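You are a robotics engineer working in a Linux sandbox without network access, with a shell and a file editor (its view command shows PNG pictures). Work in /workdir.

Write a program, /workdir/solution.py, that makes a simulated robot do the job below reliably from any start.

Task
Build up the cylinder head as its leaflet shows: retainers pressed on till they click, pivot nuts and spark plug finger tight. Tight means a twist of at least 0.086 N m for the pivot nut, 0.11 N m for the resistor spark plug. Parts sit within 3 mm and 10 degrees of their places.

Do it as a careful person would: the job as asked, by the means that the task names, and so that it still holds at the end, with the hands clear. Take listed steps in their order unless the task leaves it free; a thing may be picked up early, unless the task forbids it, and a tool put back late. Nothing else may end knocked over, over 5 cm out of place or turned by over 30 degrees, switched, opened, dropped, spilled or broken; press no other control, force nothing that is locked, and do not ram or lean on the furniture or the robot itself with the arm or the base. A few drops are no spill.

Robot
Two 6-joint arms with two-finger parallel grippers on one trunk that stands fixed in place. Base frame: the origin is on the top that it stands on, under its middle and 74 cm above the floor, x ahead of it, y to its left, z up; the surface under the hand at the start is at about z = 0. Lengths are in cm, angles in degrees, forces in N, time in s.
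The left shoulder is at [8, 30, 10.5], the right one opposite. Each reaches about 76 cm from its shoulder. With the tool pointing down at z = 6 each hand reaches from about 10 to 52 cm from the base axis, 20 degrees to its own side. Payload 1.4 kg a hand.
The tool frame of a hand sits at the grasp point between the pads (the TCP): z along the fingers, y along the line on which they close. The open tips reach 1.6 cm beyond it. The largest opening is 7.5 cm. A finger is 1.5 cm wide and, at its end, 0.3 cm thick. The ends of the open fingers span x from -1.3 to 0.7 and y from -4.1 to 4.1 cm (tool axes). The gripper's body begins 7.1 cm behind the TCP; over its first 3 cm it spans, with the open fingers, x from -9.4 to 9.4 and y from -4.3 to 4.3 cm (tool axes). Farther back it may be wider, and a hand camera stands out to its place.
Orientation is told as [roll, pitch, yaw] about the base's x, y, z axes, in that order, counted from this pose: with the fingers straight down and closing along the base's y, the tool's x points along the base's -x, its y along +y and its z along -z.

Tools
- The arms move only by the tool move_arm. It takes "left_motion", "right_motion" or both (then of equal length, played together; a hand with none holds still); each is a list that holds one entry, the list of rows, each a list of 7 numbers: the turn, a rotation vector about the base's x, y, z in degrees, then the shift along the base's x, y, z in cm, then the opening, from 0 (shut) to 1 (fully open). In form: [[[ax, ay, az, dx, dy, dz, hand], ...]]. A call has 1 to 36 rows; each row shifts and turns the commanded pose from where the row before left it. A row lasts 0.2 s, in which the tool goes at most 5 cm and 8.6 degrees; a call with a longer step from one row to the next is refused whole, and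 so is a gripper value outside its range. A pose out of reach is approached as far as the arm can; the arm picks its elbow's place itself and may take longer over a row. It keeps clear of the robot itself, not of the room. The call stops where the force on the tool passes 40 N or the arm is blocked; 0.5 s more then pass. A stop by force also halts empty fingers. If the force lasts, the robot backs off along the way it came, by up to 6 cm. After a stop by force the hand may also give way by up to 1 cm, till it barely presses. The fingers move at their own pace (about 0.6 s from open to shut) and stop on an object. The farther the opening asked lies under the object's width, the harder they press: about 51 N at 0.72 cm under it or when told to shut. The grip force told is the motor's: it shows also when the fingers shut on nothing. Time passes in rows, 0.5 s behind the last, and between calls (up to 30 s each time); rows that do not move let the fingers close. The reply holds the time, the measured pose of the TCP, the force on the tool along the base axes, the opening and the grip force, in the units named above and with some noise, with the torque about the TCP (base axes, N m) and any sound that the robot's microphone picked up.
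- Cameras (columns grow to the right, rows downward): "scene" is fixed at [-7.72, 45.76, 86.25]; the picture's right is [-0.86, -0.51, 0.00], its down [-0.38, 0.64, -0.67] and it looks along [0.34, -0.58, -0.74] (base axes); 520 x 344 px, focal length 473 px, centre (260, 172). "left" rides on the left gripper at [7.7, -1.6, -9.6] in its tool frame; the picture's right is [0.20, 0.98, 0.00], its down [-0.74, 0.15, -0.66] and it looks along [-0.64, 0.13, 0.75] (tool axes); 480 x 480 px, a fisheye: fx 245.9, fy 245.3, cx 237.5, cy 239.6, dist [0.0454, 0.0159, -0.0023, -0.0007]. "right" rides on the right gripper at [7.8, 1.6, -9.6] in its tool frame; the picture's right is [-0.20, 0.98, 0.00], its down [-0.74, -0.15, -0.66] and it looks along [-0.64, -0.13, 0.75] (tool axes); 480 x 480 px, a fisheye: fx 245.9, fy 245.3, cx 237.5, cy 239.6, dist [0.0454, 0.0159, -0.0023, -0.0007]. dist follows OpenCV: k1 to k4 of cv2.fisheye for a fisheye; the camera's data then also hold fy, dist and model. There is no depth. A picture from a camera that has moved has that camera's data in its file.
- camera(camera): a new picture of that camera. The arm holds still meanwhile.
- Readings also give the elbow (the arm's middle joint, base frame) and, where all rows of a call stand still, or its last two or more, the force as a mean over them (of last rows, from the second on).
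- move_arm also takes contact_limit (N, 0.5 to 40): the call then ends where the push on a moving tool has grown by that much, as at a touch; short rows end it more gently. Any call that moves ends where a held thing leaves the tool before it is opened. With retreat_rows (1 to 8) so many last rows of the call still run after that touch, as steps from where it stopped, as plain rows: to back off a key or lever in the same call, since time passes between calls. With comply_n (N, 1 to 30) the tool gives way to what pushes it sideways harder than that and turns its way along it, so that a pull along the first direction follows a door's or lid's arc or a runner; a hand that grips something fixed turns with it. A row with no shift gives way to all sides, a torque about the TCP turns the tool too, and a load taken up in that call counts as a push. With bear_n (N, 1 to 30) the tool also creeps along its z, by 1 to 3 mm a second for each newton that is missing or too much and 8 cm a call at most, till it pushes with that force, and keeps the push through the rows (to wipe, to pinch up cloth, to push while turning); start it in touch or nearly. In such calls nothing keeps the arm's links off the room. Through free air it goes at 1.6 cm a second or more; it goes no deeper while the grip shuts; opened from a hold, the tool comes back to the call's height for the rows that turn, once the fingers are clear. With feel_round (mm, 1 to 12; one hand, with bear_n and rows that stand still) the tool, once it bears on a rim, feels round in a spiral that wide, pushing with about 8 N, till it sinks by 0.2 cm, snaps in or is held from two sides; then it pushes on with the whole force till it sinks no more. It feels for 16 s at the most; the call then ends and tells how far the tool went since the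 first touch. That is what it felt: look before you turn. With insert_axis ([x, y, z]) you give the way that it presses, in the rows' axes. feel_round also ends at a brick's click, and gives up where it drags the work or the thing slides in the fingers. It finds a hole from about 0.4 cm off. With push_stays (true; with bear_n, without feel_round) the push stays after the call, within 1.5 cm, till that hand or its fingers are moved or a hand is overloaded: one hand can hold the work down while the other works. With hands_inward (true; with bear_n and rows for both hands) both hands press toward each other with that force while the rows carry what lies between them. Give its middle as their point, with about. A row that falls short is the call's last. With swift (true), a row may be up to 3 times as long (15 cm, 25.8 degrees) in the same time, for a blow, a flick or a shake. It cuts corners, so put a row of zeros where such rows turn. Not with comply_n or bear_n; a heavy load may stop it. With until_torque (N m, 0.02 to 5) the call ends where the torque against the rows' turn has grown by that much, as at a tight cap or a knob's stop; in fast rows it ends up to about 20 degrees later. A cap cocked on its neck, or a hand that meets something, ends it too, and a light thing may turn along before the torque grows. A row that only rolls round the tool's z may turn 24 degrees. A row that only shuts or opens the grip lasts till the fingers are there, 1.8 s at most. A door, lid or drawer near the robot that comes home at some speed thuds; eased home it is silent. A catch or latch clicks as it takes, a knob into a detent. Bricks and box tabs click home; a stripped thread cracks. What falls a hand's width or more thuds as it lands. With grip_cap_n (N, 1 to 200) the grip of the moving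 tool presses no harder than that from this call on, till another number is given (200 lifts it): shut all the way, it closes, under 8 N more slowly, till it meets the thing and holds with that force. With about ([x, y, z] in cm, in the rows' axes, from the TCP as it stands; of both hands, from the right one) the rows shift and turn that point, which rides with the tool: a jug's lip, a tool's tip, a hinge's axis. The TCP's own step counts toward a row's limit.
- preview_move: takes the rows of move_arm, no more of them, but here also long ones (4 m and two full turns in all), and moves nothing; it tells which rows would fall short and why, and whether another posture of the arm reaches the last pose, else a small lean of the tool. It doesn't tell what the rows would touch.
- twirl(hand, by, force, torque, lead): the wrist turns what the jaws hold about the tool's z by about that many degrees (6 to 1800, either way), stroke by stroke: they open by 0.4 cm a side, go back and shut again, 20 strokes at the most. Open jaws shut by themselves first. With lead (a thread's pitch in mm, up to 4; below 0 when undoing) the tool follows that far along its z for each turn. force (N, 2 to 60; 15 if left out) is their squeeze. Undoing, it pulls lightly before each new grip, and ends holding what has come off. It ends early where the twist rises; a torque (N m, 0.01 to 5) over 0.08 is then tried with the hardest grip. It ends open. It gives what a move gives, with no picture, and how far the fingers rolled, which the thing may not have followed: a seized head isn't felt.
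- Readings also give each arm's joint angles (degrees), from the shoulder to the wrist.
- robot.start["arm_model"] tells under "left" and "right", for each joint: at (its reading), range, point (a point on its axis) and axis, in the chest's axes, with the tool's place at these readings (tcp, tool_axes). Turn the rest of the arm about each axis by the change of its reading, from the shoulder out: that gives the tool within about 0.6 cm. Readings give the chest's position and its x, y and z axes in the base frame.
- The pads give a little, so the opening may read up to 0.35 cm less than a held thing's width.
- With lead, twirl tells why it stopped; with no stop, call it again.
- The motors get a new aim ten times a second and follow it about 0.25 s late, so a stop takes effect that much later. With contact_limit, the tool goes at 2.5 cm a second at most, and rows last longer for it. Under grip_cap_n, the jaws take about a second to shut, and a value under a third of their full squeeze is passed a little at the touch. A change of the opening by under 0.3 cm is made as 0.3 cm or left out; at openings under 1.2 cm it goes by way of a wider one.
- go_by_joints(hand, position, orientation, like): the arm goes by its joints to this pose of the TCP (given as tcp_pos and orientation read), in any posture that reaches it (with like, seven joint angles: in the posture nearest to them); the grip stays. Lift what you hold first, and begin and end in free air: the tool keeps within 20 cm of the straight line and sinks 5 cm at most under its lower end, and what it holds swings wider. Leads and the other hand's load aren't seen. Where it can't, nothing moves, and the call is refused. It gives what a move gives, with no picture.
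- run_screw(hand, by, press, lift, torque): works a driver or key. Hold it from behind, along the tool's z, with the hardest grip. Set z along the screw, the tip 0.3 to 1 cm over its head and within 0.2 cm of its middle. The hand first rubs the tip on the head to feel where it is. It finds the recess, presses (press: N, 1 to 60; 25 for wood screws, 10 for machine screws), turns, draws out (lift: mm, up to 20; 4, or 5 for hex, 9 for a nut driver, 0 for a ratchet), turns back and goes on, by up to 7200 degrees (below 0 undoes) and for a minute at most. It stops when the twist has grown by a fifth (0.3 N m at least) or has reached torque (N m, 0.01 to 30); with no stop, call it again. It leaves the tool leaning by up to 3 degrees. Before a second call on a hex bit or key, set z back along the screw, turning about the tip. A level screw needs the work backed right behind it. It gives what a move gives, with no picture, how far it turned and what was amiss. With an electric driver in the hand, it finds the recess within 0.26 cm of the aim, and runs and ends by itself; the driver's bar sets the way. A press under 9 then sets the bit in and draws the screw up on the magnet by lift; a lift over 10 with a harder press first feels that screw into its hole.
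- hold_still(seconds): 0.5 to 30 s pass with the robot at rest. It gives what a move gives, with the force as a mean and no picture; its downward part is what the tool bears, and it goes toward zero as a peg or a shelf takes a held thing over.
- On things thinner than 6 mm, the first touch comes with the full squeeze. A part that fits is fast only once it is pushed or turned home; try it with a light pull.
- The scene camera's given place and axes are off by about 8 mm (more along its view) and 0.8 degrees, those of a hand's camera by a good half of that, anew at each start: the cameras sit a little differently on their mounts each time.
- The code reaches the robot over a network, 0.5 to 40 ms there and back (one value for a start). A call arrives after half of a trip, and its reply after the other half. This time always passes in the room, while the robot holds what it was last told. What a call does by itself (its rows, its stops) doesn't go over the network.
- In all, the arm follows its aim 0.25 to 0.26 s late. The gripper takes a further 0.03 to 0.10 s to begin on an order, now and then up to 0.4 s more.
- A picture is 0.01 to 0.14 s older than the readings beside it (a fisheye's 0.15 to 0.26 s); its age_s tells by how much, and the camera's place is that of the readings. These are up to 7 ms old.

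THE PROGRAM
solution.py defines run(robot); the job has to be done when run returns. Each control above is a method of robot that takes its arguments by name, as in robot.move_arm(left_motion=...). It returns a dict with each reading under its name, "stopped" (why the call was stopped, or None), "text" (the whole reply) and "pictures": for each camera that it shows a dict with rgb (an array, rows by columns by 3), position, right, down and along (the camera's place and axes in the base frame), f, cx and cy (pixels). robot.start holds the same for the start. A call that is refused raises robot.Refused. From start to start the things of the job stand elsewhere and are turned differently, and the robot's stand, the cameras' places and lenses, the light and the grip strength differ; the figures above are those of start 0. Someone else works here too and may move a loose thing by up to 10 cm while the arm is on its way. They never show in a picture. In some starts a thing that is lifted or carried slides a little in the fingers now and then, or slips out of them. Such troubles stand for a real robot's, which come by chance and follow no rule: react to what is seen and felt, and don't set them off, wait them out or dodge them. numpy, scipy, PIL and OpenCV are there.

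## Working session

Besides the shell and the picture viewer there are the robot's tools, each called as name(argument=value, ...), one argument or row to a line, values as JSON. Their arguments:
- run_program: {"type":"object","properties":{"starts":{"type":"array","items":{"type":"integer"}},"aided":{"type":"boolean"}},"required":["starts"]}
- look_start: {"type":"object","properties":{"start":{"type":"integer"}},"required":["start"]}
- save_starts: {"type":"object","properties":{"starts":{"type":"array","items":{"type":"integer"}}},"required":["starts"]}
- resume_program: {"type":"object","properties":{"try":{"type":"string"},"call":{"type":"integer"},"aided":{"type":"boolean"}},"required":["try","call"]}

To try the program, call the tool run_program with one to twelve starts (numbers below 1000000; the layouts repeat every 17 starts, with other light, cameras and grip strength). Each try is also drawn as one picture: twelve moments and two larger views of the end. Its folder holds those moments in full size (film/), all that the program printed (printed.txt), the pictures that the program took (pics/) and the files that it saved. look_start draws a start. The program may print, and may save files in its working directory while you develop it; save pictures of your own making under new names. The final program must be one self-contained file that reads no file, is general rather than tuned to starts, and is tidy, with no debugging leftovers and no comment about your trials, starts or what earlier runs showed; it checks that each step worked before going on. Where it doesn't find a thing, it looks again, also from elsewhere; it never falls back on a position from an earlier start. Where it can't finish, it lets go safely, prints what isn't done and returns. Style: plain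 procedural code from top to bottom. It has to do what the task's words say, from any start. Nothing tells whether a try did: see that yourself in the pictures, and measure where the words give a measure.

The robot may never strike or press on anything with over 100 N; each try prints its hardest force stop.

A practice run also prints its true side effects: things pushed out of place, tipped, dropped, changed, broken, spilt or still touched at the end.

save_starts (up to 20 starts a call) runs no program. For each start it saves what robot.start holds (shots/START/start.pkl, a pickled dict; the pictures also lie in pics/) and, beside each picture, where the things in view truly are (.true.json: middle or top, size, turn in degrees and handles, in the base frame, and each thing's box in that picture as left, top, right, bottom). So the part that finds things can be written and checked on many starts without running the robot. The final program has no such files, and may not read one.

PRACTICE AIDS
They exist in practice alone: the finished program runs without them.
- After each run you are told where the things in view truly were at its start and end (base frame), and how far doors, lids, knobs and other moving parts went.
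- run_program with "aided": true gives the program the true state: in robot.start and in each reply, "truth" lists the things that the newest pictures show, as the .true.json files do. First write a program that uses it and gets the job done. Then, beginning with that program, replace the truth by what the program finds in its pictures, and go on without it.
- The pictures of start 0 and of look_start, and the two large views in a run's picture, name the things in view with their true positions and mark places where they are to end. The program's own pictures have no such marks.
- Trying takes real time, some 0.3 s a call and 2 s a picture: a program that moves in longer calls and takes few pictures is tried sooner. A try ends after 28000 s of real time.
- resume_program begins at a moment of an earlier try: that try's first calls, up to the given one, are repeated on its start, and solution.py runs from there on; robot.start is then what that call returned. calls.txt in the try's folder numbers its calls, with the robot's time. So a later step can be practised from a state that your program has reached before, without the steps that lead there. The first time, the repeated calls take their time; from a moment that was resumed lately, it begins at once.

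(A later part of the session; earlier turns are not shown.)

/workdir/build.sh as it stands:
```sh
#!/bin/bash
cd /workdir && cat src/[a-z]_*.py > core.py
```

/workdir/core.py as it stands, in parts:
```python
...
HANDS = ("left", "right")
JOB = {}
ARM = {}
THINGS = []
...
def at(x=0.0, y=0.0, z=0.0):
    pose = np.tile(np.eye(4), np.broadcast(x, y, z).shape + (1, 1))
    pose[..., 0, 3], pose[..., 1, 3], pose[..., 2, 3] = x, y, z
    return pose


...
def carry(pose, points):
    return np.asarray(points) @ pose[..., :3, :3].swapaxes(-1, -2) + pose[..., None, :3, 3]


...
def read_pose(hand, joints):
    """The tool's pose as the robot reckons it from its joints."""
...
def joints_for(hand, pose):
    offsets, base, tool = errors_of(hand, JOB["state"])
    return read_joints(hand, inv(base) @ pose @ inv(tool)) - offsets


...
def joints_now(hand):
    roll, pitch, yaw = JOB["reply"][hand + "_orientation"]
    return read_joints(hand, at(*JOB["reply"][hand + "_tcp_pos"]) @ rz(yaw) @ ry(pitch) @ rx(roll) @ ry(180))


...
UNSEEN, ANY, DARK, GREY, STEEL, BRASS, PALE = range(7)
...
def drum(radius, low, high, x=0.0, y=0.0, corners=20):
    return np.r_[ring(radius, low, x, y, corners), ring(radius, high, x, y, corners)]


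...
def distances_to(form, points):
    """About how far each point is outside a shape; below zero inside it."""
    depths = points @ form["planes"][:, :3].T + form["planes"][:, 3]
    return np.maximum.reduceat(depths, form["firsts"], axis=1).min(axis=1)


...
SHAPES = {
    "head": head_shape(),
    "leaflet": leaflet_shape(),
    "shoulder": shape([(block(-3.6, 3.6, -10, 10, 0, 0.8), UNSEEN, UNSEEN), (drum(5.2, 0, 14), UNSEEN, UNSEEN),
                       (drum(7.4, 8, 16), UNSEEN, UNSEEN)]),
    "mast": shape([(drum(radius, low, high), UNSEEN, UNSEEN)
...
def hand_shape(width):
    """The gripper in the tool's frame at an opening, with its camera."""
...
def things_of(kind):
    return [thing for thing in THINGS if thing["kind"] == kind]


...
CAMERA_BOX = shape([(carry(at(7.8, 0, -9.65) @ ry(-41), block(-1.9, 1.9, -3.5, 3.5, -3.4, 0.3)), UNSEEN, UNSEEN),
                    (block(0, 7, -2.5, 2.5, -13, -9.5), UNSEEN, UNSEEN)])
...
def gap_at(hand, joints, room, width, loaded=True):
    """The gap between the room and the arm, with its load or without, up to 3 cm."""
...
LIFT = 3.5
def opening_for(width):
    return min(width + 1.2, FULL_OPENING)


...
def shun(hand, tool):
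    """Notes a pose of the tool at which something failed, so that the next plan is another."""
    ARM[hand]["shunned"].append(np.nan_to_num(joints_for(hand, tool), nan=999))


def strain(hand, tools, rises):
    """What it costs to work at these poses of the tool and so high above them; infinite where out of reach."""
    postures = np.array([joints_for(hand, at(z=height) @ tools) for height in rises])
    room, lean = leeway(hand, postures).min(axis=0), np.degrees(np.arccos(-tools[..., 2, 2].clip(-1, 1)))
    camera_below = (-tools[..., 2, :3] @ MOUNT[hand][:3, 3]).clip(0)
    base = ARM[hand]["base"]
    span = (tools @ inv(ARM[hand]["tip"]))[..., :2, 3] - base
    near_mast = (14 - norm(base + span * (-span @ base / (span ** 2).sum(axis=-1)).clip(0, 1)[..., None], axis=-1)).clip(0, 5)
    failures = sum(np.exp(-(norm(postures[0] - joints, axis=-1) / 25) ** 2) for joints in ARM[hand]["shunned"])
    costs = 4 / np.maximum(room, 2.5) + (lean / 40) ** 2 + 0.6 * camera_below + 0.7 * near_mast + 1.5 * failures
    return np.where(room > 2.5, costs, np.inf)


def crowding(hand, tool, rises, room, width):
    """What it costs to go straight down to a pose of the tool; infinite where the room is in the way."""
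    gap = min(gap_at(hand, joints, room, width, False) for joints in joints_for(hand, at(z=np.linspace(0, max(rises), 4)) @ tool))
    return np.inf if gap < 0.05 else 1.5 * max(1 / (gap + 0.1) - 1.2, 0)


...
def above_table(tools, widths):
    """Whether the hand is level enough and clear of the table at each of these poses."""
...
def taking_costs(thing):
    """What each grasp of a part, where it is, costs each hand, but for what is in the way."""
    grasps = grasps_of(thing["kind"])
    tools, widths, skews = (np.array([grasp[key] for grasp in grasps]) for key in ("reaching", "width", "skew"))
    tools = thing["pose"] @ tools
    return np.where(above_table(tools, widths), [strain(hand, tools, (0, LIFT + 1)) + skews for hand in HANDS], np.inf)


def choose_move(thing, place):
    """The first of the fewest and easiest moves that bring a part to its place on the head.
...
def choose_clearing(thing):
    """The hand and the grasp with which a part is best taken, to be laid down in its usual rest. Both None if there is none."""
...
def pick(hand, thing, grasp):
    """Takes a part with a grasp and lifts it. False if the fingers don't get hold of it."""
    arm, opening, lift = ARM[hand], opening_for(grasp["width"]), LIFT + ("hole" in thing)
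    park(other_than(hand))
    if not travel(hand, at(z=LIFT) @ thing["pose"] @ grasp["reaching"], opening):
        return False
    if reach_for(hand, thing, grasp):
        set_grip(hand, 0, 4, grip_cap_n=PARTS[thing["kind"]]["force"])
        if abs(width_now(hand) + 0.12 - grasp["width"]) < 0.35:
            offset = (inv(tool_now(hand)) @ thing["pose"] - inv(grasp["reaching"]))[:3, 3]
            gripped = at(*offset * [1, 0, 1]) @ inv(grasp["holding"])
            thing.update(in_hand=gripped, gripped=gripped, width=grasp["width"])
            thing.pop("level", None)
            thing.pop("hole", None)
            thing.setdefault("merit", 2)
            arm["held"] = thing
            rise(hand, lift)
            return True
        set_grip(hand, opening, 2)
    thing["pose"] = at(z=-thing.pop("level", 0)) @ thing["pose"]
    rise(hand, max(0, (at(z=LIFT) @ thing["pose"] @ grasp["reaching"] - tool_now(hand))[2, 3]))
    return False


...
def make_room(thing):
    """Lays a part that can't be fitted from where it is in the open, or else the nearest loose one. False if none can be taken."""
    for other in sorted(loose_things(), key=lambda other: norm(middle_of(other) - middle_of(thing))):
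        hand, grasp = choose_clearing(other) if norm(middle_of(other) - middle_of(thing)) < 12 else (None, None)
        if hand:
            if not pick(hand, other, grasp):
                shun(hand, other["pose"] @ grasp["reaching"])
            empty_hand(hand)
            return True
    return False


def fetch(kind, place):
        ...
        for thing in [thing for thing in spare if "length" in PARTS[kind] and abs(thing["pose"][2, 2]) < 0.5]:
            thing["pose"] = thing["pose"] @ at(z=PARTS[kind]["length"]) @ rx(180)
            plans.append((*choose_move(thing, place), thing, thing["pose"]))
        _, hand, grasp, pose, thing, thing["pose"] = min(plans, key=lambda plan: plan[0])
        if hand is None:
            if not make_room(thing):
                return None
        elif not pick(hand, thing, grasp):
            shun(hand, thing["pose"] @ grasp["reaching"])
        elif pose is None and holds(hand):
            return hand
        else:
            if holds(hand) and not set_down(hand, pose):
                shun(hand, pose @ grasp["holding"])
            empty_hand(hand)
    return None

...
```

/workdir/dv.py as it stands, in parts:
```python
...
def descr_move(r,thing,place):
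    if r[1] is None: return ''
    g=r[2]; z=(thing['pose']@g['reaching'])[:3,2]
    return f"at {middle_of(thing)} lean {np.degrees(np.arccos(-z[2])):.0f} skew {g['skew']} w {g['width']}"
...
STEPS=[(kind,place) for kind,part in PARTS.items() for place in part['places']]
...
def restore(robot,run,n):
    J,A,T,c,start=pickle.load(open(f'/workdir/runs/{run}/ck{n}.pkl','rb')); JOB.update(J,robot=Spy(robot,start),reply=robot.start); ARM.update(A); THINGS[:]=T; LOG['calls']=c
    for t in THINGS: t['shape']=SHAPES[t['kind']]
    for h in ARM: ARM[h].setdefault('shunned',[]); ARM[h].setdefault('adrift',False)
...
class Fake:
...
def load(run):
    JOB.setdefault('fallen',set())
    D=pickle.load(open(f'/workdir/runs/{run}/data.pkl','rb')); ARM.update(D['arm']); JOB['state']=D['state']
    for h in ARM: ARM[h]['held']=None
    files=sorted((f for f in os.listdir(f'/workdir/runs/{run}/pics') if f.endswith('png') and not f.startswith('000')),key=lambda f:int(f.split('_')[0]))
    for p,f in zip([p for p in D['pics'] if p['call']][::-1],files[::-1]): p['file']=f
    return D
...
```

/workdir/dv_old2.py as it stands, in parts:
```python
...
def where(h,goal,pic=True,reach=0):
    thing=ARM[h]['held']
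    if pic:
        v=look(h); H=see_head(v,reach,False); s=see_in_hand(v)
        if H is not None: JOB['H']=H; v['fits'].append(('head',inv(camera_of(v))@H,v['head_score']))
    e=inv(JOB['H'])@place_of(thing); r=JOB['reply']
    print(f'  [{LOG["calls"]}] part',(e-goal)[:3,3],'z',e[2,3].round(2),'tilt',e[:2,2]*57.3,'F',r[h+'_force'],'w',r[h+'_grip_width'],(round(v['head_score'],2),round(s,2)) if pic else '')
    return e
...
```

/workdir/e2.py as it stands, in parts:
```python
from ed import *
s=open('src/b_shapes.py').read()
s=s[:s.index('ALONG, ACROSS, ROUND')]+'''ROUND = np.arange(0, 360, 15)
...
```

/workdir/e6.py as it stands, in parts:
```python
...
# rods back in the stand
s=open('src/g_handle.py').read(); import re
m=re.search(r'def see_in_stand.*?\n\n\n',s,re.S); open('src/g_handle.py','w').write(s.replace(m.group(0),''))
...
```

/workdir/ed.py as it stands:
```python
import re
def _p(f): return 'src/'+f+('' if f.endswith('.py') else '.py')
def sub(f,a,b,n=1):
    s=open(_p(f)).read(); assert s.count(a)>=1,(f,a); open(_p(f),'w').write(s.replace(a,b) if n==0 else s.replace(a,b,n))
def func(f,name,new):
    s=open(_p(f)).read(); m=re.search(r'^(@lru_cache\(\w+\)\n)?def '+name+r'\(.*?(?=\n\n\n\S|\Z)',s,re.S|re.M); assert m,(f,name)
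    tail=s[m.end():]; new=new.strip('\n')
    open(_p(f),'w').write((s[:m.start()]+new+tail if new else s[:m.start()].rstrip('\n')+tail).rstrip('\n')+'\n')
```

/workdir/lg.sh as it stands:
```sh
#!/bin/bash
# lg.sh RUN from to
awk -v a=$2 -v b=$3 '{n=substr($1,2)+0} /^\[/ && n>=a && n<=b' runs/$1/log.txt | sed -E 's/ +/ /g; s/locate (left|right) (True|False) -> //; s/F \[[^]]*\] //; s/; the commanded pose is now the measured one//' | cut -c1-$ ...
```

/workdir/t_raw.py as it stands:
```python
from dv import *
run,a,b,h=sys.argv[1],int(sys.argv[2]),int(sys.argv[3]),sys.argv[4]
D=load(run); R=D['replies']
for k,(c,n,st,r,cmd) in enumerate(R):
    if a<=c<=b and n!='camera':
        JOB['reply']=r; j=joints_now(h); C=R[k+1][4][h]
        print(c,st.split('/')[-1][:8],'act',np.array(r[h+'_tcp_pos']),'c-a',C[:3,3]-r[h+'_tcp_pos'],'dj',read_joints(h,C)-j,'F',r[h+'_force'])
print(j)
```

```bash
cd /workdir && cat t_plan.py; sed -n 1,191p src/a_base.py | grep -n "def " ; sed -n '/^def learn_arm/,/^def calibrate/p' src/a_base.py
```

```text
from dv import *
for s in map(int,sys.argv[1:]):
    offline(s); print('start',s,JOB['state'][36:],len(THINGS)); core.choose_move=choose_move
    for kind,place in STEPS:
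        th=[t for t in things_of(kind) if 'on_head' not in t]
        if not th: print('  missing',kind); continue
        th=th[0]; out=[];t0=time.time(); p0=th['pose'][:2,3].round()
        for n in range(4):
            m=choose_move(th,place)
            if m[1] is None: out.append('NONE'); break
            out.append(f"{m[0]:.1f} {m[1]} "+descr_move(m,th,place).split('] ')[1])
            if m[3] is None: break
            th['pose']=m[3]
        th['on_head']=seats_at(kind,place)[0]@at(z=-2.8*(kind=='rod'))
        if len(out)>1 or 'NONE' in out or float(out[0].split()[0])>2.5 or time.time()-t0>3: print('  ',kind,p0,out,round(time.time()-t0,1))
21:def at(x=0.0, y=0.0, z=0.0):
27:def about(axis, angle):
35:def rx(angle):
39:def ry(angle):
43:def rz(angle):
47:def from_step(step):
54:def to_step(pose):
58:def from_axes(position, axes):
65:def carry(pose, points):
69:def unit(vectors):
73:def thinned(points, gap):
77:def between(start, end, count):
83:def downward(yaw, lean=0.0):
90:def learn_arm(hand, start):
106:def read_pose(hand, joints):
116:def read_joints(hand, pose):
134:def errors_of(hand, state):
141:def true_pose(hand, joints, state=None):
146:def joints_for(hand, pose):
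151:def leeway(hand, joints):
157:def within_limits(hand, joints):
161:def other_than(hand):
165:def joints_now(hand):
170:def tool_now(hand):
174:def width_now(hand):
178:def head_pose(state=None):
183:def calibrate(misfit, weight):
def learn_arm(hand, start):
    """Reduces the arm's model to a base, three links in a plane and a wrist."""
    model, used = start["arm_model"][hand], [0, 1, 3, 4, 5, 6]
    chest = np.array(start["chest position"])
    points, axes = np.array(model["point"])[used] + chest, unit(np.array(model["axis"])[used])
    tool = from_axes(model["tcp"] + chest, model["tool_axes"])
    wrist = points[4] + axes[4] * np.linalg.lstsq(np.c_[axes[4], -axes[5]], points[5] - points[4], rcond=None)[0][0]
    outward = unit(np.array([axes[1, 1], -axes[1, 0]]))
    plane = np.array([[(p[:2] - points[0, :2]) @ outward, p[2]] for p in (*points[1:4], wrist)])
    arm = ARM[hand] = dict(base=points[0, :2], shoulder=plane[0], links=norm(np.diff(plane, axis=0), axis=1),
                           tip=at(*carry(inv(tool), [wrist])[0] * -1), grip=1.0, held=None, shunned=[])
    sign = np.sign([axes[0, 2], 1, 1, 1, axes[4] @ np.r_[outward, 0], axes[5] @ tool[:3, 2]])
    limits = read_joints(hand, tool)[:, None] + sign[:, None] * (np.array(model["range"]) - np.c_[model["at"]])[used]
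    arm["limits"] = np.sort(limits, axis=1)


def read_pose(hand, joints):
    """The tool's pose as the robot reckons it from its joints."""
    arm, joints = ARM[hand], np.asarray(joints)
    slopes = np.cumsum(joints[..., 1:4], axis=-1)
    out = arm["shoulder"][0] + np.sin(np.radians(slopes)) @ arm["links"]
    up = arm["shoulder"][1] + np.cos(np.radians(slopes)) @ arm["links"]
    return (at(*arm["base"]) @ rz(joints[..., 0]) @ at(out, 0, up) @ ry(slopes[..., 2])
            @ rx(-joints[..., 4]) @ rz(joints[..., 5]) @ arm["tip"])


def read_joints(hand, pose):
    """The inverse of read_pose; not a number where the pose is too far."""
    arm = ARM[hand]
    wrist = at(*-arm["base"]) @ pose @ inv(arm["tip"])
    yaw = np.arctan2(wrist[..., 1, 3], wrist[..., 0, 3])
    wrist = rz(-np.degrees(yaw)) @ wrist
    slope = np.arctan2(wrist[..., 0, 2], wrist[..., 2, 2]) % (2 * np.pi)
    level = ry(-np.degrees(slope)) @ wrist
    upper, fore, last = arm["links"]
    out = wrist[..., 0, 3] - last * np.sin(slope) - arm["shoulder"][0]
    up = wrist[..., 2, 3] - last * np.cos(slope) - arm["shoulder"][1]
    cos = (out ** 2 + up ** 2 - upper ** 2 - fore ** 2) / (2 * upper * fore)
    elbow = np.arccos(np.where(abs(cos) < 1, cos, np.nan))
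    shoulder = np.arctan2(out, up) - np.arctan2(fore * np.sin(elbow), upper + fore * np.cos(elbow))
    return np.degrees(np.stack([yaw, shoulder, elbow, slope - shoulder - elbow, np.arcsin(wrist[..., 1, 2].clip(-1, 1)),
                                np.arctan2(-level[..., 0, 1], level[..., 0, 0])], axis=-1))


def errors_of(hand, state):
    """An arm's joint offsets, base error and tool error in the calibration's state."""
    own = state[18 * HANDS.index(hand):]
    base = at(*ARM[hand]["base"])
    return own[:6], base @ from_step(own[6:12]) @ inv(base), from_step(own[12:18])


def true_pose(hand, joints, state=None):
    offsets, base, tool = errors_of(hand, JOB["state"] if state is None else state)
    return base @ read_pose(hand, joints + offsets) @ tool


def joints_for(hand, pose):
    offsets, base, tool = errors_of(hand, JOB["state"])
    return read_joints(hand, inv(base) @ pose @ inv(tool)) - offsets


def leeway(hand, joints):
    """How far the joints are from the nearest of their limits."""
    limits = ARM[hand]["limits"]
    return np.nan_to_num(np.minimum(joints - limits[:, 0], limits[:, 1] - joints).min(axis=-1), nan=-99)


def within_limits(hand, joints):
    return np.clip(joints, ARM[hand]["limits"][:, 0] + 0.2, ARM[hand]["limits"][:, 1] - 0.2)


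def other_than(hand):
    return HANDS[hand == "left"]


def joints_now(hand):
    roll, pitch, yaw = JOB["reply"][hand + "_orientation"]
    return read_joints(hand, at(*JOB["reply"][hand + "_tcp_pos"]) @ rz(yaw) @ ry(pitch) @ rx(roll) @ ry(180))


def tool_now(hand):
    return true_pose(hand, joints_now(hand))


def width_now(hand):
    return JOB["reply"][hand + "_grip_width"]


def head_pose(state=None):
    x, y, yaw = (JOB["state"] if state is None else state)[36:]
    return at(x, y) @ rz(yaw)


def calibrate(misfit, weight):
```

```bash
cd /workdir && grep -h "choose_move rocker\|choose_clearing" runs/034_start37/log.txt | cut -c1-170 | head -8; export OMP_NUM_THREADS=1; (python t_plan.py 0 1 2 3 4 5 6 7 8 > p1.txt 2>&1 &); python t_plan.py 9 10 11 12 13 14 15 16 > p2.txt 2>&1; sleep 20; cat p1.txt p2.txt > plan_old.txt; python - <<'E'
from ed import *
sub('b_shapes','(drum(7.4, 8, 16), UNSEEN, UNSEEN)','(drum(8.5, 7.5, 17), UNSEEN, UNSEEN)')
E
./build.sh; (python t_plan.py 0 1 2 3 4 5 6 7 8 > p1.txt 2>&1 &); python t_plan.py 9 10 11 12 13 14 15 16 > p2.txt 2>&1; sleep 20; cat p1.txt p2.txt > plan_new.txt; diff <(sed -E 's/\] [0-9.]+$/]/' plan_old.txt) <(sed -E 's/\] [0-9.]+$/]/' plan_new.txt) | cut -c1-220; wc -l plan_old.txt plan_new.txt
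```

```text
48c48
<    rocker [ 12. -18.] ['13.8 right lean 15 skew 0.0 w 5.95', '5.1 right lean 20 skew 0.0 w 1.94']
---
>    rocker [ 12. -18.] ['19.6 left lean 35 skew 3.0 w 1.94', '4.9 right lean 15 skew 0.0 w 1.94']
50c50
<    nut [ 15. -28.] ['18.5 right lean 31 skew 2.0 w 2.36', '7.1 left lean 45 skew 0.0 w 1.73']
---
>    nut [ 15. -28.] ['NONE']
76,77c76,77
<    nut [ 21. -15.] ['11.4 right lean 5 skew 0.0 w 1.73', '7.0 right lean 40 skew 0.0 w 1.73']
<    nut [ 32. -25.] ['7.4 right lean 30 skew 0.0 w 1.73']
---
>    nut [ 21. -15.] ['11.9 right lean 5 skew 0.0 w 1.73', '7.0 right lean 40 skew 0.0 w 1.73']
>    nut [ 32. -25.] ['8.4 right lean 20 skew 0.0 w 1.73']
100c100
<    rocker [ 13. -19.] ['6.6 left lean 40 skew 0.0 w 1.94']
---
>    rocker [ 13. -19.] ['7.9 left lean 40 skew 0.0 w 1.94']
127c127
<    rocker [ 29. -28.] ['7.0 right lean 20 skew 0.0 w 1.94']
---
>    rocker [ 29. -28.] ['9.5 right lean 5 skew 0.0 w 1.94', '5.2 right lean 25 skew 0.0 w 1.94']
129c129
<    nut [ 20. -32.] ['7.9 right lean 40 skew 0.0 w 1.73']
---
>    nut [ 20. -32.] ['11.5 right lean 5 skew 0.0 w 1.73', '6.9 left lean 45 skew 0.0 w 1.73']
140c140
<    rocker [ 17. -22.] ['11.0 right lean 30 skew 0.0 w 1.94', '5.4 left lean 15 skew 0.0 w 1.94']
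---
>    rocker [ 17. -22.] ['11.5 right lean 35 skew 0.0 w 1.94', '5.4 left lean 15 skew 0.0 w 1.94']
145c145
<    guide [18. -4.] ['15.2 right lean 20 skew 0.0 w 6.62', '10.4 left lean 20 skew 0.0 w 6.62']
---
>    guide [18. -4.] ['15.1 right lean 20 skew 0.0 w 6.62', '10.4 left lean 20 skew 0.0 w 6.62']
175c175
<    retainer [-1. 21.] ['7.0 left lean 35 skew 0.0 w 2.2']
---
>    retainer [-1. 21.] ['14.2 left lean 35 skew 0.0 w 2.2']
178c178
<    rocker [ 15. -20.] ['11.6 left lean 35 skew 0.0 w 5.95', '4.9 left lean 15 skew 0.0 w 1.94']
---
>    rocker [ 15. -20.] ['13.8 left lean 35 skew 0.0 w 5.95', '4.9 left lean 15 skew 0.0 w 1.94']
180c180
<    nut [11. 17.] ['14.7 left lean 25 skew 0.0 w 1.73', '7.0 left lean 45 skew 0.0 w 1.73']
---
>    nut [11. 17.] ['16.8 left lean 18 skew 2.0 w 2.36', '6.9 left lean 45 skew 0.0 w 1.73']
194c194
<    nut [ 20. -25.] ['7.3 right lean 35 skew 0.0 w 1.73']
---
>    nut [ 20. -25.] ['11.4 right lean 5 skew 0.0 w 1.73', '7.0 right lean 45 skew 0.0 w 1.73']
206c206
<    nut [15. -8.] ['7.3 right lean 30 skew 0.0 w 1.73']
---
>    nut [15. -8.] ['8.4 right lean 20 skew 0.0 w 1.73']
  221 plan_old.txt
  221 plan_new.txt
  442 total
```

```bash
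cd /workdir && for r in 029_start3 030_start37 032_start37; do echo $r; grep -h "choose_move rocker\|choose_move nut\|choose_clearing\|pick .* \(rocker\|nut\).*False" runs/$r/log.txt | sed -E 's/ +/ /g' | cut -c1-140 | head -30; done; tail -3 runs/034_start37/log.txt | cut -c1-200
cat > t_self2.py <<'E'
from dv import *
import glob,collections
rows=[]
for run in sorted(glob.glob('runs/03[0247]_*')):
    run=run.split('/')[1]
    try: D=load(run)
    except Exception: continue
    for c,nm,st,r,cmd in D['replies']:
        if nm!='move_arm': continue
        JOB['reply']=r
        for h in HANDS:
            T=read_pose(h,joints_now(h))
            if min(norm(T[:2,3]-ARM[g]['base']) for g in HANDS)>24: continue
            f=hand_shape(round(r[h+'_grip_width'],1)); ref=f"{h} hand out of" in r['text'] and 'body' in r['text']
            for name,dots in (('hand',f['dots']),('cam',CAMERA_BOX['dots'])):
                p=carry(T,dots)
                for g in HANDS:
                    q=p-[*ARM[g]['base'],0]; rr=np.where((q[:,2]>7)&(q[:,2]<16.5),norm(q[:,:2],axis=1),99); k=rr.argmin()
                    if rr[k]<9: rows.append((round(rr[k],1),ref,name,'own' if g==h else 'other',run[1:3]+'_'+run[9:],c,round(q[k,2]),round(np.degrees(np.arctan2(q[k,1],q[k,0]))-joints_now(g)[0]),tuple(dots[k].round().astype(int).tolist()),r[h+'_grip_width']))
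rows.sort(); seen=collections.Counter()
for r in rows:
    key=(r[1],r[2],r[3],r[4],r[5]//25); seen[key]+=1
    if seen[key]==1: print(*r)
E
python t_self2.py | head -50
```

```text
029_start3
030_start37
032_start37


END calls 29 pics 13 t 58.2 cpu 9
5.1 False cam own 37_47 279 16 1 (9, 1, -8) 3.34
5.8 False cam own 34_30 678 16 4 (11, -4, -11) 3.27
6.1 False cam own 37_48 528 16 43 (9, -4, -9) 2.98
6.2 False cam own 34_30 674 16 1 (9, -4, -9) 3.27
6.2 False hand other 32_13 474 15 86 (-9, 5, -7) 7.16
6.2 False hand own 37_47 283 16 -7 (-6, 6, -6) 7.49
6.2 True hand other 34_30 642 15 87 (-9, 5, -7) 2.97
6.4 False hand other 34_41 523 16 99 (-9, 5, -7) 3.17
6.5 False cam own 32_31 507 16 40 (9, -4, -9) 3.0
6.5 False hand other 34_30 607 15 86 (-9, 5, -7) 7.11
6.5 False hand other 34_41 525 16 101 (-9, 5, -7) 3.17
6.6 False cam own 37_51 524 7 -14 (11, -4, -12) 3.48
6.6 False cam own 37_51 537 7 -6 (11, -4, -12) 1.97
6.6 False hand other 34_30 640 16 86 (-9, 5, -7) 2.97
6.7 False cam other 34_30 866 14 -151 (9, 4, -8) 2.91
6.7 False hand other 37_58 480 14 100 (-9, 5, -7) 3.17
6.9 False hand other 32_13 478 16 85 (-9, 5, -7) 7.18
6.9 False hand other 34_30 660 8 107 (-1, 2, 1) 3.24
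7.1 False hand own 37_48 529 11 35 (1, -5, -7) 2.98
7.2 False hand own 32_14 663 10 37 (1, -5, -7) 2.95
7.2 False hand own 32_30 485 13 6 (-4, -5, -10) 3.12
7.2 False hand own 37_54 652 10 -4 (0, -6, -5) 7.13
7.2 True hand own 37_54 632 10 -13 (0, -6, -5) 7.13
7.2 True hand own 37_54 654 10 -4 (0, -6, -5) 7.13
7.3 False cam other 32_13 705 15 -160 (10, 4, -9) 2.92
7.3 False hand own 37_54 621 10 2 (0, -6, -5) 7.13
7.3 True hand other 34_30 658 8 106 (-1, 2, 1) 3.24
7.3 True hand own 37_54 611 14 -25 (1, 6, -7) 7.13
7.4 False hand own 32_31 515 9 38 (1, -5, -7) 3.0
7.5 False cam own 30_32 153 13 11 (11, -3, -11) 3.29
7.5 False cam own 37_49 695 8 21 (11, -4, -11) 2.97
7.5 False cam own 37_49 700 8 19 (11, -4, -11) 1.63
7.5 False cam own 37_56 614 8 5 (11, 4, -11) 2.81
7.6 False cam own 34_39 644 7 4 (11, 4, -12) 2.83
7.6 False hand own 37_54 599 10 -3 (1, -6, -5) 7.13
7.6 False hand own 37_54 625 11 1 (-3, 6, -5) 7.13
7.7 False cam own 30_32 148 14 10 (11, -3, -11) 3.29
7.7 True hand own 37_54 594 11 -17 (-1, 6, -5) 7.13
7.9 False cam own 30_34 87 16 39 (11, -4, -11) 7.48
7.9 False cam own 37_56 628 8 6 (11, 4, -11) 1.63
7.9 False hand own 37_51 301 15 -1 (0, -6, -5) 7.5
8.0 False cam own 37_47 457 14 -42 (6, 4, -11) 3.12
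8.0 False hand own 32_30 474 15 11 (-3, -5, -10) 3.12
8.0 False hand own 37_47 457 15 -1 (1, 5, -10) 3.12
8.1 False cam own 34_42 873 10 10 (11, -4, -11) 2.9
8.1 False hand own 32_30 254 15 15 (1, -5, -10) 3.36
8.3 False cam own 30_32 511 7 20 (10, -4, -12) 2.96
8.3 False cam own 34_39 652 7 4 (9, 4, -13) 2.83
8.4 False cam own 32_14 670 16 53 (6, -4, -11) 2.95
8.4 False cam own 34_43 656 16 -48 (6, 4, -11) 2.92
```

```bash
cd /workdir && cat > e8.py <<'E'
from ed import *
sub('b_shapes','(drum(8.5, 7.5, 17), UNSEEN, UNSEEN)','(drum(7.4, 8, 16), UNSEEN, UNSEEN)')
func('f_plan','crowding','''def body_gap(hand, postures, width):
    """The least gap between a hand and the robot's body as the robot reckons it, which is what it keeps clear by."""
    dots = carry(read_pose(hand, postures), hand_shape(round(width, 1))["dots"]).reshape(-1, 3)
    return min(distances_to(thing["shape"], dots[norm(dots[:, :2] - thing["pose"][:2, 3], axis=1) < 10] - thing["pose"][:3, 3]).min(initial=3)
               for thing in things_of("shoulder") + things_of("mast"))


def crowding(hand, tool, rises, room, width):
    """What it costs to go straight down to a pose of the tool; infinite where the room is in the way."""
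    postures = joints_for(hand, at(z=np.linspace(0, max(rises), 4)) @ tool)
    gap = min(body_gap(hand, postures, width) - 0.2, *(gap_at(hand, joints, room, width, False) for joints in postures))
    return np.inf if gap < 0.05 else 1.5 * max(1 / (gap + 0.1) - 1.2, 0)
''')
sub('f_plan','''    return np.where(above_table(tools, widths), [strain(hand, tools, (0, LIFT + 1)) + skews for hand in HANDS], np.inf)''',
'''    failures = [sum(widths == width for tried, width in thing.get("failures", ()) if tried == hand) for hand in HANDS]
    costs = [strain(hand, tools, (0, LIFT + 1)) + skews + 1.5 * count for hand, count in zip(HANDS, failures)]
    return np.where(above_table(tools, widths), costs, np.inf)''')
sub('f_plan','''def strain(hand, tools, rises):''','''def shun_grasp(hand, thing, grasp):
    """Notes that a hand failed to take a part with a grasp; any grasp of that width is then less welcome."""
    shun(hand, thing["pose"] @ grasp["reaching"])
    thing.setdefault("failures", []).append((hand, grasp["width"]))


def strain(hand, tools, rises):''')
sub('g_handle','''shun(hand, other["pose"] @ grasp["reaching"])''','shun_grasp(hand, other, grasp)')
sub('g_handle','''shun(hand, thing["pose"] @ grasp["reaching"])''','shun_grasp(hand, thing, grasp)')
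sub('g_handle','''            thing.pop("level", None)
            thing.pop("hole", None)
''','''            for fact in ("level", "hole", "failures"):
                thing.pop(fact, None)
''')
E
python e8.py; ./build.sh; cat > t_l3.py <<'E'
from dv import *
run=sys.argv[1]; n=int(sys.argv[2])
D=load(run); J,A,T,c,start=pickle.load(open(f'/workdir/runs/{run}/ck{n}.pkl','rb'))
reply=[r for k,_,_,r,_ in D['replies'] if k<=c and 'left_tcp_pos' in r][-1]
restore(Fake(dict(start,**reply)),run,n) if 0 else None
JOB.update(J,reply=reply); ARM.update(A); THINGS[:]=T
for t in THINGS: t['shape']=SHAPES[t['kind']]
for h in HANDS: ARM[h]['shunned']=[]
for kind,place in STEPS[n:]:
    for th in [t for t in things_of(kind) if 'on_head' not in t]:
        for k in range(int(sys.argv[3]) if th['pose'][0,3]<18 else 1):
            m=choose_move(th,place)
            if m[1] is None: print(kind,th['pose'][:2,3],'NONE',choose_clearing(th)[0]); break
            tool=th['pose']@m[2]['reaching']; P=joints_for(m[1],at(z=np.linspace(0,4.5,4))@tool)
            print(kind,round(m[0],1),m[1],descr_move(m,th,place),'body',round(body_gap(m[1],P,opening_for(m[2]['width'])),2),P[0].round())
            shun_grasp(m[1],th,m[2])
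        th.pop('failures',None)
        for h in HANDS: ARM[h]['shunned']=[]
    if kind!=STEPS[min(STEPS.index((kind,place))+1,11)][0]: THINGS[:]=[t for t in THINGS if t['kind']!=kind or 'on_head' in t]
E
python t_l3.py 037_start54 8 5 | awk '!s[$0]++' | cut -c1-170
```

```text
rocker 19.0 left at [ 13.78 -17.67   0.84] lean 25 skew 3.0 w 1.94 body 1.35 [-80.  35.  70.  53.  -7.  14.]
rocker 19.6 right at [ 13.78 -17.67   0.84] lean 30 skew 3.0 w 1.8 body 3.0 [ 71.  14. 114.  82.  -7. -10.]
rocker 19.8 left at [ 13.78 -17.67   0.84] lean 40 skew 3.0 w 1.8 body 2.48 [-79.  28.  88.  27. -11.  12.]
rocker 20.4 left at [ 13.78 -17.67   0.84] lean 20 skew 0.0 w 5.95 body 1.3 [-83.  46.  50.  76.  18. -61.]
rocker 22.3 left at [ 13.78 -17.67   0.84] lean 25 skew 3.0 w 1.94 body 1.35 [-80.  35.  70.  53.  -7.  14.]
nut 17.1 right at [ 17.37 -27.25   0.75] lean 27 skew 2.0 w 2.36 body 1.43 [ -6.   6. 121.  81.   4.  35.]
nut 19.7 right at [ 17.37 -27.25   0.75] lean 35 skew 0.0 w 2.36 body 1.48 [-14.  13. 120.  82.  12.  21.]
nut 22.5 right at [ 17.37 -27.25   0.75] lean 27 skew 2.0 w 2.36 body 1.43 [ -6.   6. 121.  81.   4.  35.]
nut 22.5 right at [ 17.37 -27.25   0.75] lean 11 skew 5.0 w 1.73 body 1.26 [ 25. -12. 128.  76.   4. -42.]
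nut 25.0 right at [ 17.37 -27.25   0.75] lean 35 skew 0.0 w 2.36 body 1.48 [-14.  13. 120.  82.  12.  21.]
nut 7.1 right at [ 27.67 -36.17   0.75] lean 40 skew 0.0 w 1.73 body 3.0 [ -39.   -0.  120.   73.   38. -104.]
nut 17.0 right at [ 17.37 -27.25   0.75] lean 27 skew 2.0 w 2.36 body 1.43 [ -6.   6. 121.  81.   4.  35.]
nut 19.5 right at [ 17.37 -27.25   0.75] lean 35 skew 0.0 w 2.36 body 1.48 [-14.  13. 120.  82.  12.  21.]
nut 22.3 right at [ 17.37 -27.25   0.75] lean 27 skew 2.0 w 2.36 body 1.43 [ -6.   6. 121.  81.   4.  35.]
nut 24.8 right at [ 17.37 -27.25   0.75] lean 35 skew 0.0 w 2.36 body 1.48 [-14.  13. 120.  82.  12.  21.]
nut 7.3 right at [ 27.67 -36.17   0.75] lean 45 skew 0.0 w 1.73 body 3.0 [ -42.    3.  119.   76.   42. -110.]
plug 11.7 right at [ 37.45 -25.2    0.97] lean 15 skew 0.0 w 2.17 body 3.0 [ -5.  13. 106.  63.  15.  95.]
```

```bash
cd /workdir && cat t_odd.sh; grep -h "force\b.*40\|passed 40\|stopped in row.*force" runs/037_*/log.txt | grep -v "torque\|twist" | head -3 | cut -c1-200; grep -n "stopped" runs/037_*/log.txt | grep -v "torque\|held thing left" | sed -E 's/runs.037_start//; s/log.txt:[0-9]+://; s/ +/ /g' | cut -c1-220 | head -20; grep -c "leant" runs/037_*/log.txt | grep -v ":0"
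```

```text
#!/bin/bash
for f in runs/$1/log.txt; do echo "# $f"; awk '/^===/{s=$3" "$4} /-> False|out of reach|REFUSED|thud|left the tool|passed its|blocked|Error|survey \(/{ if ($0 !~ /see_head|travel .* 7.50|screw.*stopped/) print s" "$0}' $f | sed -E 's/ +/ /g; s/hand out of reach, approached as far as the arm can: row [0-9]+ //; s/; the commanded pose is now the measured one//' | cut -c1-${2:-120}; done
[345]    ! move_arm pick/reach_for/settle ['stopped in row 4 (right hand): the force on the tool passed its limit at 40 N (the readings are from after the stop); the commanded pose is now the measured
[348]   ! move_arm pick/rise ['stopped in row 2 (right hand): the force on the tool passed its limit at 40 N (the readings are from after the stop); the commanded pose is now the measured one']
[912]   ! move_arm set_down/let_go ['stopped in row 1 (left hand): the force on the tool passed its limit at 40 N (the readings are from after the stop); the commanded pose is now the measured one']
50/[345] ! move_arm pick/reach_for/settle ['stopped in row 4 (right hand): the force on the tool passed its limit at 40 N (the readings are from after the stop); the commanded pose is now the measured one']
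50/[348] ! move_arm pick/rise ['stopped in row 2 (right hand): the force on the tool passed its limit at 40 N (the readings are from after the stop); the commanded pose is now the measured one']
51/[912] ! move_arm set_down/let_go ['stopped in row 1 (left hand): the force on the tool passed its limit at 40 N (the readings are from after the stop); the commanded pose is now the measured one']
```

```bash
cd /workdir && ./t_odd.sh '037_*' 2>&1 | grep -v "^037_start54\|start54" | cut -c1-170 | head -90
```

```text
# runs/037_start47/log.txt
3 retainer [232] pass_gates left [-2.5 -2.1 11.2] True -> False 
4 retainer [270] travel left [-2.46 21.46 5.31] 3.40 -> False NO WAY 
4 retainer [270] pick left retainer {} -> False F [-0.9, 1.1, -0.9] w 1.18 T[-0.6, 21.2, 0.5] y15.0 t0 z[0.0, 0.9] 
4 retainer [270] travel left [-2.61 20.91 5.2 ] 3.40 -> False NO WAY 
4 retainer [270] pick left retainer {} -> False F [-0.9, 1.1, -0.9] w 1.18 T[-0.6, 21.2, 0.5] y15.0 t0 z[0.0, 0.9] 
4 retainer [270] travel left [-2.54 21.51 5.28] 3.40 -> False NO WAY 
4 retainer [270] pick left retainer {} -> False F [-0.9, 1.1, -0.9] w 1.18 T[-0.6, 21.2, 0.5] y15.0 t0 z[0.0, 0.9] 
4 retainer [270] travel left [-2.61 20.91 5.2 ] 3.40 -> False NO WAY 
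4 retainer [270] pick left retainer {} -> False F [-0.9, 1.1, -0.9] w 1.18 T[-0.6, 21.2, 0.5] y15.0 t0 z[0.0, 0.9] 
4 retainer [277] feel_table left retainer -> False 0.81 
4 retainer [278] pick left retainer {} -> False F [-0.5, 0.6, 0.0] w 3.34 T[-0.6, 21.2, 0.5] y16.0 t0 z[0.0, 0.9] 
4 retainer [281] see_on_table left retainer 25 -> False 0.00 [-1.68 20.99 0.45] T[-0.6, 21.2, 0.5] y16.0 t0 z[0.0, 0.9] 
4 retainer [282] pick left retainer {} -> False F [-0.2, 0.2, 0.4] w 3.34 T[-0.6, 21.2, 0.5] y16.0 t0 z[0.0, 0.9] 
4 retainer [283] ! move_arm survey/next_view/travel ['left (row 9: joint 6 at its end (1 is at the shoulder); short by 0
4 retainer [288] survey (retainer) [-1.68 20.99 0.45] -> None 
4 retainer [289] travel left [-2.54 21.02 5.14] 3.40 -> False NO WAY (4s)
4 retainer [289] pick left retainer {} -> False F [-0.1, 0.1, -1.2] w 7.49 T[-0.6, 21.2, 0.5] y16.0 t0 z[0.0, 0.9] (4s)
4 retainer [289] travel left [-2.31 20.78 5.2 ] 3.40 -> False NO WAY (4s)
4 retainer [289] pick left retainer {} -> False F [-0.1, 0.1, -1.2] w 7.49 T[-0.6, 21.2, 0.5] y16.0 t0 z[0.0, 0.9] (4s)
7 rocker [437] watch left rocker right (-3,0,1.63,3.25) -> False 
8 rocker [485] ! move_arm pick/rise ['stopped in row 5 (right hand): the held thing left the tool']
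8 rocker [490] survey (rocker) [ 27.99 -34.1 5.78] -> None 
# runs/037_start48/log.txt
0 guide [50] see_on_table left guide 25 -> False 0.18 [46.59 20.9 0.81] T[41.6, 23.9, 0.8] y91.0 t0 z[0.0, 1.7] 
0 guide [51] pick left guide {} -> False F [-0.4, -0.5, -0.2] w 7.49 T[41.6, 23.9, 0.8] y91.0 t0 z[0.0, 1.7] 
0 guide [53] survey (guide) [46.59 20.9 0.81] -> None 
# runs/037_start49/log.txt
0 guide [102] ! move_arm insert/travel ['stopped in row 7 (left hand): the held thing left the tool']
0 guide [102] travel left [39.07 15.56 17.18] -> False NO WAY 
0 guide [102] insert left [0. 0. 8.45] -> False 
0 guide [104] insert left [0. 0. 8.45] -> False 
0 guide [113] survey (guide) [39.26 15.53 17.48] -> None 
7 rocker [485] ! move_arm insert/travel ['stopped in row 6 (left hand): the held thing left the tool']
7 rocker [485] travel left [36.9 14.22 16.93] -> False NO WAY 
7 rocker [485] insert left [ 0. -2.1 12.1] -> False 
7 rocker [490] survey (rocker) [34.43 1.87 15.26] -> None 
8 rocker [563] ! move_arm insert/travel ['stopped in row 5 (left hand): the held thing left the tool']
8 rocker [563] travel left [36.97 18.43 17.14] -> False NO WAY 
8 rocker [563] insert left [ 0. 2.1 12.1] -> False 
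8 rocker [567] survey (rocker) [31.24 5.2 14.62] -> None 
8 rocker [577] see_on_table right rocker 5 -> False 0.38 [30.74 2.49 0.99] T[30.5, 3.5, 0.9] y176.0 t0 z[0.0, 1.7] 
8 rocker [580] pick right rocker {} -> False F [1.1, 0.6, -0.3] w 3.12 T[30.5, 3.5, 0.9] y176.0 t0 z[0.0, 1.7] 
8 rocker [582] survey (rocker) [30.74 2.49 0.85] -> None 
8 rocker [607] survey (rocker) [ 35.03 -30.38 2.99] -> None 
8 rocker [632] survey (rocker) [32.24 39.99 2.99] -> None 
# runs/037_start50/log.txt
 [60] ! move_arm find_stand/next_view/travel ['right (row 24: the arm would meet the other arm; short by 0.6 cm and 1.0 
1 spring [154] ! move_arm pick/rise ['stopped in row 5 (right hand): the held thing left the tool']
1 spring [158] survey (spring) [23.72 16.2 7.09] -> None 
2 spring [264] pass_gates left [-2.5 2.1 8.45] True -> False (5s)
2 spring [293] pass_gates left [-2.5 2.1 8.45] True -> False (6s)
3 retainer [345] ! move_arm pick/reach_for/settle ['stopped in row 4 (right hand): the force on the tool passed its limi
3 retainer [348] ! move_arm pick/rise ['stopped in row 2 (right hand): the force on the tool passed its limit at 40 N (t
3 retainer [348] pick right retainer {} -> False F [1.1, 0.6, 2.3] w 3.38 T[50.0, 2.5, 0.5] y73.0 t0 z[0.0, 0.9] 
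11 plug [983] pick right plug {} -> False F [0.7, 0.9, 0.2] w 3.41 T[32.5, -24.8, 0.9] y-157.0 t91 z[-0.1, 2.0] 
# runs/037_start51/log.txt
1 spring [110] feel_table right spring -> False 1.42 
1 spring [111] pick right spring {} -> False F [-0.4, 0.3, -1.9] w 3.31 T[18.5, -4.7, 1.5] y-125.0 t0 z[0.0, 3.0] (3s)
1 spring [128] watch left spring right (-3,0,2.70,5.40) -> False (2s)
1 spring [143] pass_gates right [-2.5 -2.1 8.45] False -> False (2s)
1 spring [144] insert right [-2.5 -2.1 8.45] -> False (8s)
1 spring [164] ! move_arm insert/travel ['stopped in row 4 (right hand): the held thing left the tool']
1 spring [164] travel right [30.47 -6.38 16.58] -> False NO WAY 
1 spring [164] insert right [-2.5 -2.1 8.45] -> False 
1 spring [265] survey (spring) [ 32.58 -31.25 13.85] -> None 
1 spring [279] pick right spring {} -> False F [-0.5, -0.7, -0.7] w 3.26 T[29.3, -35.2, 1.0] y74.0 t90 z[-0.3, 2.3] (3s)
1 spring [281] see_on_table right spring 25 -> False 0.30 [ 29.65 -35.44 1.5 ] T[29.3, -35.2, 1.0] y74.0 t90 z[-0.3, 2.3
1 spring [282] pick right spring {} -> False F [0.0, 0.4, -1.2] w 3.26 T[29.3, -35.2, 1.0] y74.0 t90 z[-0.3, 2.3] 
1 spring [395] survey (spring) [ 29.65 -35.44 1.5 ] -> None 
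2 spring [484] survey (spring) [33.37 -4.33 0. ] -> None 
2 spring [486] see_on_table right spring 25 -> False 0.40 [ 30.01 -35.8 1.5 ] T[29.3, -35.2, 1.0] y74.0 t90 z[-0.3, 2.3]
2 spring [487] pick right spring {} -> False F [1.0, -0.7, 0.6] w 3.48 T[29.3, -35.2, 1.0] y74.0 t90 z[-0.3, 2.3] 
2 spring [520] survey (spring) [ 30.01 -35.8 1.5 ] -> None 
2 spring [523] pick right spring {} -> False F [0.7, -0.3, 0.1] w 3.48 T[29.3, -35.2, 1.0] y74.0 t90 z[-0.3, 2.3] 
4 retainer [633] pick left retainer {} -> False F [0.8, 0.4, -0.6] w 3.36 T[37.0, 14.4, 0.5] y-1.0 t0 z[0.0, 0.9] 
4 retainer [686] pass_gates left [-2.5 2.1 11.2] True -> False 
8 rocker [912] ! move_arm set_down/let_go ['stopped in row 1 (left hand): the force on the tool passed its limit at 40 N
9 nut [957] see_on_table left nut 25 -> False 0.38 [ 9.7 -3.41 0.75] T[8.5, -3.3, 0.8] y129.0 t90 z[0.0, 1.5] 
9 nut [958] pick left nut {} -> False F [0.2, -0.2, -0.6] w 2.9 T[8.5, -3.3, 0.8] y129.0 t90 z[0.0, 1.5] 
9 nut [964] survey (nut) [ 9.7 -3.41 0.75] -> None 
# runs/037_start52/log.txt
7 rocker [428] see_on_table right rocker 25 -> False 0.04 [ 26.73 -20.46 0.85] T[33.9, -17.2, 0.9] y1.0 t0 z[0.0, 1.7] 
7 rocker [429] pick right rocker {} -> False F [-0.7, 0.2, -0.6] w 3.1 T[33.9, -17.2, 0.9] y1.0 t0 z[0.0, 1.7] 
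7 rocker [431] survey (rocker) [ 26.73 -20.46 0.85] -> None 
# runs/037_start53/log.txt
0 guide [60] feel_table left guide -> False 0.75 
0 guide [61] pick left guide {} -> False F [-0.3, -2.1, -1.5] w 7.49 T[19.4, 1.2, 0.8] y-96.0 t0 z[0.0, 1.7] 
0 guide [67] feel_table right guide -> False 0.95 
0 guide [68] pick right guide {} -> False F [-1.2, -1.3, -2.0] w 7.49 T[19.4, 1.2, 0.8] y-96.0 t0 z[0.0, 1.7] 
```

```bash
cd /workdir && ./lg.sh 037_start50 330 362 200; python t_raw.py 037_start50 338 350 right | cut -c1-200; ./lg.sh 037_start51 895 922 200;  python t_raw.py 037_start51 906 916 left | cut -c1-200
```

```text
[330] [-2.43 1.96 8.21] tilt [1.38 1.64] s 0.58 0.01 ih [ 0.05 0.12 0.69 -12.22] w 1.98 T[34.5, 3.1, 10.0] y150.0 t2 z[8.5, 11.6] 
[330] pass_gates left [-2.5 2.1 8.45] True -> True (2s)
[334] see_seated left spring True -> 0.40 T[34.4, 3.1, 10.0] y150.0 t0 z[8.5, 11.5] 
[337] watch left spring left (0) -> True 
[338] see_seated left spring False -> 0.58 T[34.4, 3.1, 10.0] y150.0 t0 z[8.5, 11.5] 
[338] seated left spring True True -> True 
[338] insert left [-2.5 2.1 8.45] -> True (36s)
[338] choose_move retainer (-2.50,-2.10) -> (5.17,right,{},None) at [48.98 1.06 0.45] lean 20 skew 0.0 w 2.2 
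[338] choose_move retainer (-2.50,-2.10) -> (5.19,left,{},None) at [45.08 11.12 0.45] lean 20 skew 0.0 w 2.2 
[341] see_on_table right retainer 25 -> True 0.74 [49.54 1.67 0.45] 
[343] see_on_table right retainer 8 -> True 0.70 [50.01 2.13 0.45] 
[345] ! move_arm pick/reach_for/settle ['stopped in row 4 (right hand): the force on the tool passed its limit at 40 N (the readings are from after the stop)']
[348] ! move_arm pick/rise ['stopped in row 2 (right hand): the force on the tool passed its limit at 40 N (the readings are from after the stop)']
[348] pick right retainer {} -> False w 3.38 T[50.0, 2.5, 0.5] y73.0 t0 z[0.0, 0.9] 
[348] choose_move retainer (-2.50,-2.10) -> (5.29,left,{},None) at [50.01 2.13 0.45] lean 20 skew 0.0 w 2.2 
[348] choose_move retainer (-2.50,-2.10) -> (5.19,left,{},None) at [45.08 11.12 0.45] lean 20 skew 0.0 w 2.2 
[353] see_on_table left retainer 25 -> True 0.84 [45.22 11.26 0.45] 
[355] see_on_table left retainer 8 -> True 0.82 [45.26 11.33 0.45] 
[359] feel_table left retainer -> True 1.18 
[360] see_on_table left retainer 5 -> True 0.73 [45.14 11.32 0.58] 
339 travel act [ 22.89 -48.87  24.6 ] c-a [-0.3  -0.22  0.12] dj [-0.82 -0.17 -0.11  0.04  0.06 -0.38] F [0.0, 0.8, 0.5]
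340 travel act [49.12  3.6   6.57] c-a [-0.38  0.11 -0.53] dj [ 0.21  0.11  0.85 -0.14  0.44 -0.23] F [1.0, -1.0, 0.8]
342 reach_fo act [49.17  3.84  5.15] c-a [-0.21  0.22  0.18] dj [ 0.29 -0.05 -0.31  0.31  0.    0.35] F [-2.9, -1.6, -1.1]
344 settle act [48.06  4.    3.84] c-a [ 1.98 -0.13  1.65] dj [-0.84 -2.5   1.93 -4.35 -1.55 -0.42] F [-3.2, -0.5, 1.9]
345 settle act [47.15  3.67  3.34] c-a [-0.  0.  0.] dj [ 0.  0. -0.  0.  0.  0.] F [1.8, 1.6, 1.5]
346 rise act [47.29  3.74  4.76] c-a [-0.2  -0.15 -0.78] dj [ 0.01  2.79 -3.86  2.75 -0.03  0.02] F [-4.1, -3.2, -1.1]
347 rise act [47.66  4.03  4.53] c-a [-0.53 -0.42  0.58] dj [ -0.03   5.35 -12.24   9.17   0.04   0.03] F [-26.3, -19.9, -2.9]
348 rise act [47.08  3.51  3.31] c-a [0. 0. 0.] dj [-0. -0.  0. -0.  0. -0.] F [1.1, 0.6, 2.3]
349 travel act [47.06  3.52  3.01] c-a [ 0.02 -0.01  0.3 ] dj [-0.02 -0.23 -0.21  0.22 -0.02  0.01] F [-3.5, -1.7, -1.7]
350 travel act [ 27.3  -48.18  24.37] c-a [-0.24 -0.21  0.09] dj [-0.54 -0.36  0.19 -0.21 -0.28  0.29] F [1.4, -1.6, 1.1]
[-42.12  -8.17  72.09  88.81   3.49  -2.68]
[897] see_on_table left rocker 25 -> True 0.68 [36.4 7.21 0.84] 
[899] see_on_table left rocker 8 -> True 0.65 [36.53 7.33 0.84] 
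[903] feel_table left rocker -> True 1.53 
[904] see_on_table left rocker 5 -> True 0.63 [36.31 7.16 0.96] 
[909] pick left rocker {} -> True w 1.82 T[35.0, 7.3, 3.6] y-63.0 t0 z[2.8, 4.5] 
[912] ! move_arm set_down/let_go ['stopped in row 1 (left hand): the force on the tool passed its limit at 40 N (the readings are from after the stop)']
[914] see_on_table left rocker 15 -> True 0.65 [26.29 14.12 0.85] 
[914] set_down left [26.05 14.08 0. ] -> True 
[914] empty_hand left -> None 
[914] choose_move rocker (0,2.10) -> (5.21,right,{},None) at [26.29 14.12 0.85] lean 25 skew 0.0 w 1.94 
[919] see_on_table right rocker 25 -> True 0.74 [26.04 13.96 0.85] 
[921] see_on_table right rocker 8 -> True 0.70 [25.99 13.99 0.85] 
906 settle act [35.2   8.44  4.68] c-a [-0.43 -0.24 -0.23] dj [-0.11  0.1   0.64 -0.11 -1.16 -0.62] F [1.3, 0.0, 0.4]
907 reach_fo act [35.28  8.29  2.13] c-a [-0.53 -0.13 -0.21] dj [-0.09 -0.21  1.08 -0.3  -1.07 -0.61] F [-0.8, -0.3, 0.8]
908 pick act [35.3   8.27  2.1 ] c-a [-0.55 -0.11 -0.18] dj [-0.04 -0.24  1.07 -0.21 -1.15 -0.55] F [0.7, -0.5, 2.5]
909 rise act [35.52  8.37  4.94] c-a [-0.08 -0.17  1.26] dj [-0.09 -1.23 -1.08  1.47 -0.42 -0.21] F [-0.7, -0.7, -1.7]
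910 travel act [25.14 15.49  4.63] c-a [-0.34 -0.11  0.44] dj [-0.02 -1.69  0.67  0.31 -0.83 -1.09] F [2.0, -1.7, -0.5]
911 set_down act [25.03 15.19  1.8 ] c-a [-0.61 -0.01 -1.1 ] dj [-0.11  0.27  2.7  -2.7  -0.89 -0.76] F [1.3, 2.5, 14.1]
912 let_go act [24.85 15.23  1.37] c-a [ 0. -0. -0.] dj [-0.  0.  0. -0.  0.  0.] F [-0.8, 0.1, 0.4]
913 rise act [25.05 15.27  4.91] c-a [0.06 0.03 0.39] dj [ 0.14 -0.54 -0.44  0.58 -0.01  0.26] F [-1.2, 0.1, -0.7]
915 travel act [25.05 15.24  4.91] c-a [0.   0.03 0.  ] dj [ 0.07 -0.05  0.05  0.   -0.   -0.03] F [0.6, 0.4, -0.2]
916 travel act [19.86 47.54 22.62] c-a [ 0.07 -0.21  0.34] dj [-0.04 -0.31 -0.55  0.43 -0.62  0.16] F [1.4, -0.4, -0.5]
[ 50.81 -14.47  79.49  95.01   1.54  -1.49]
```

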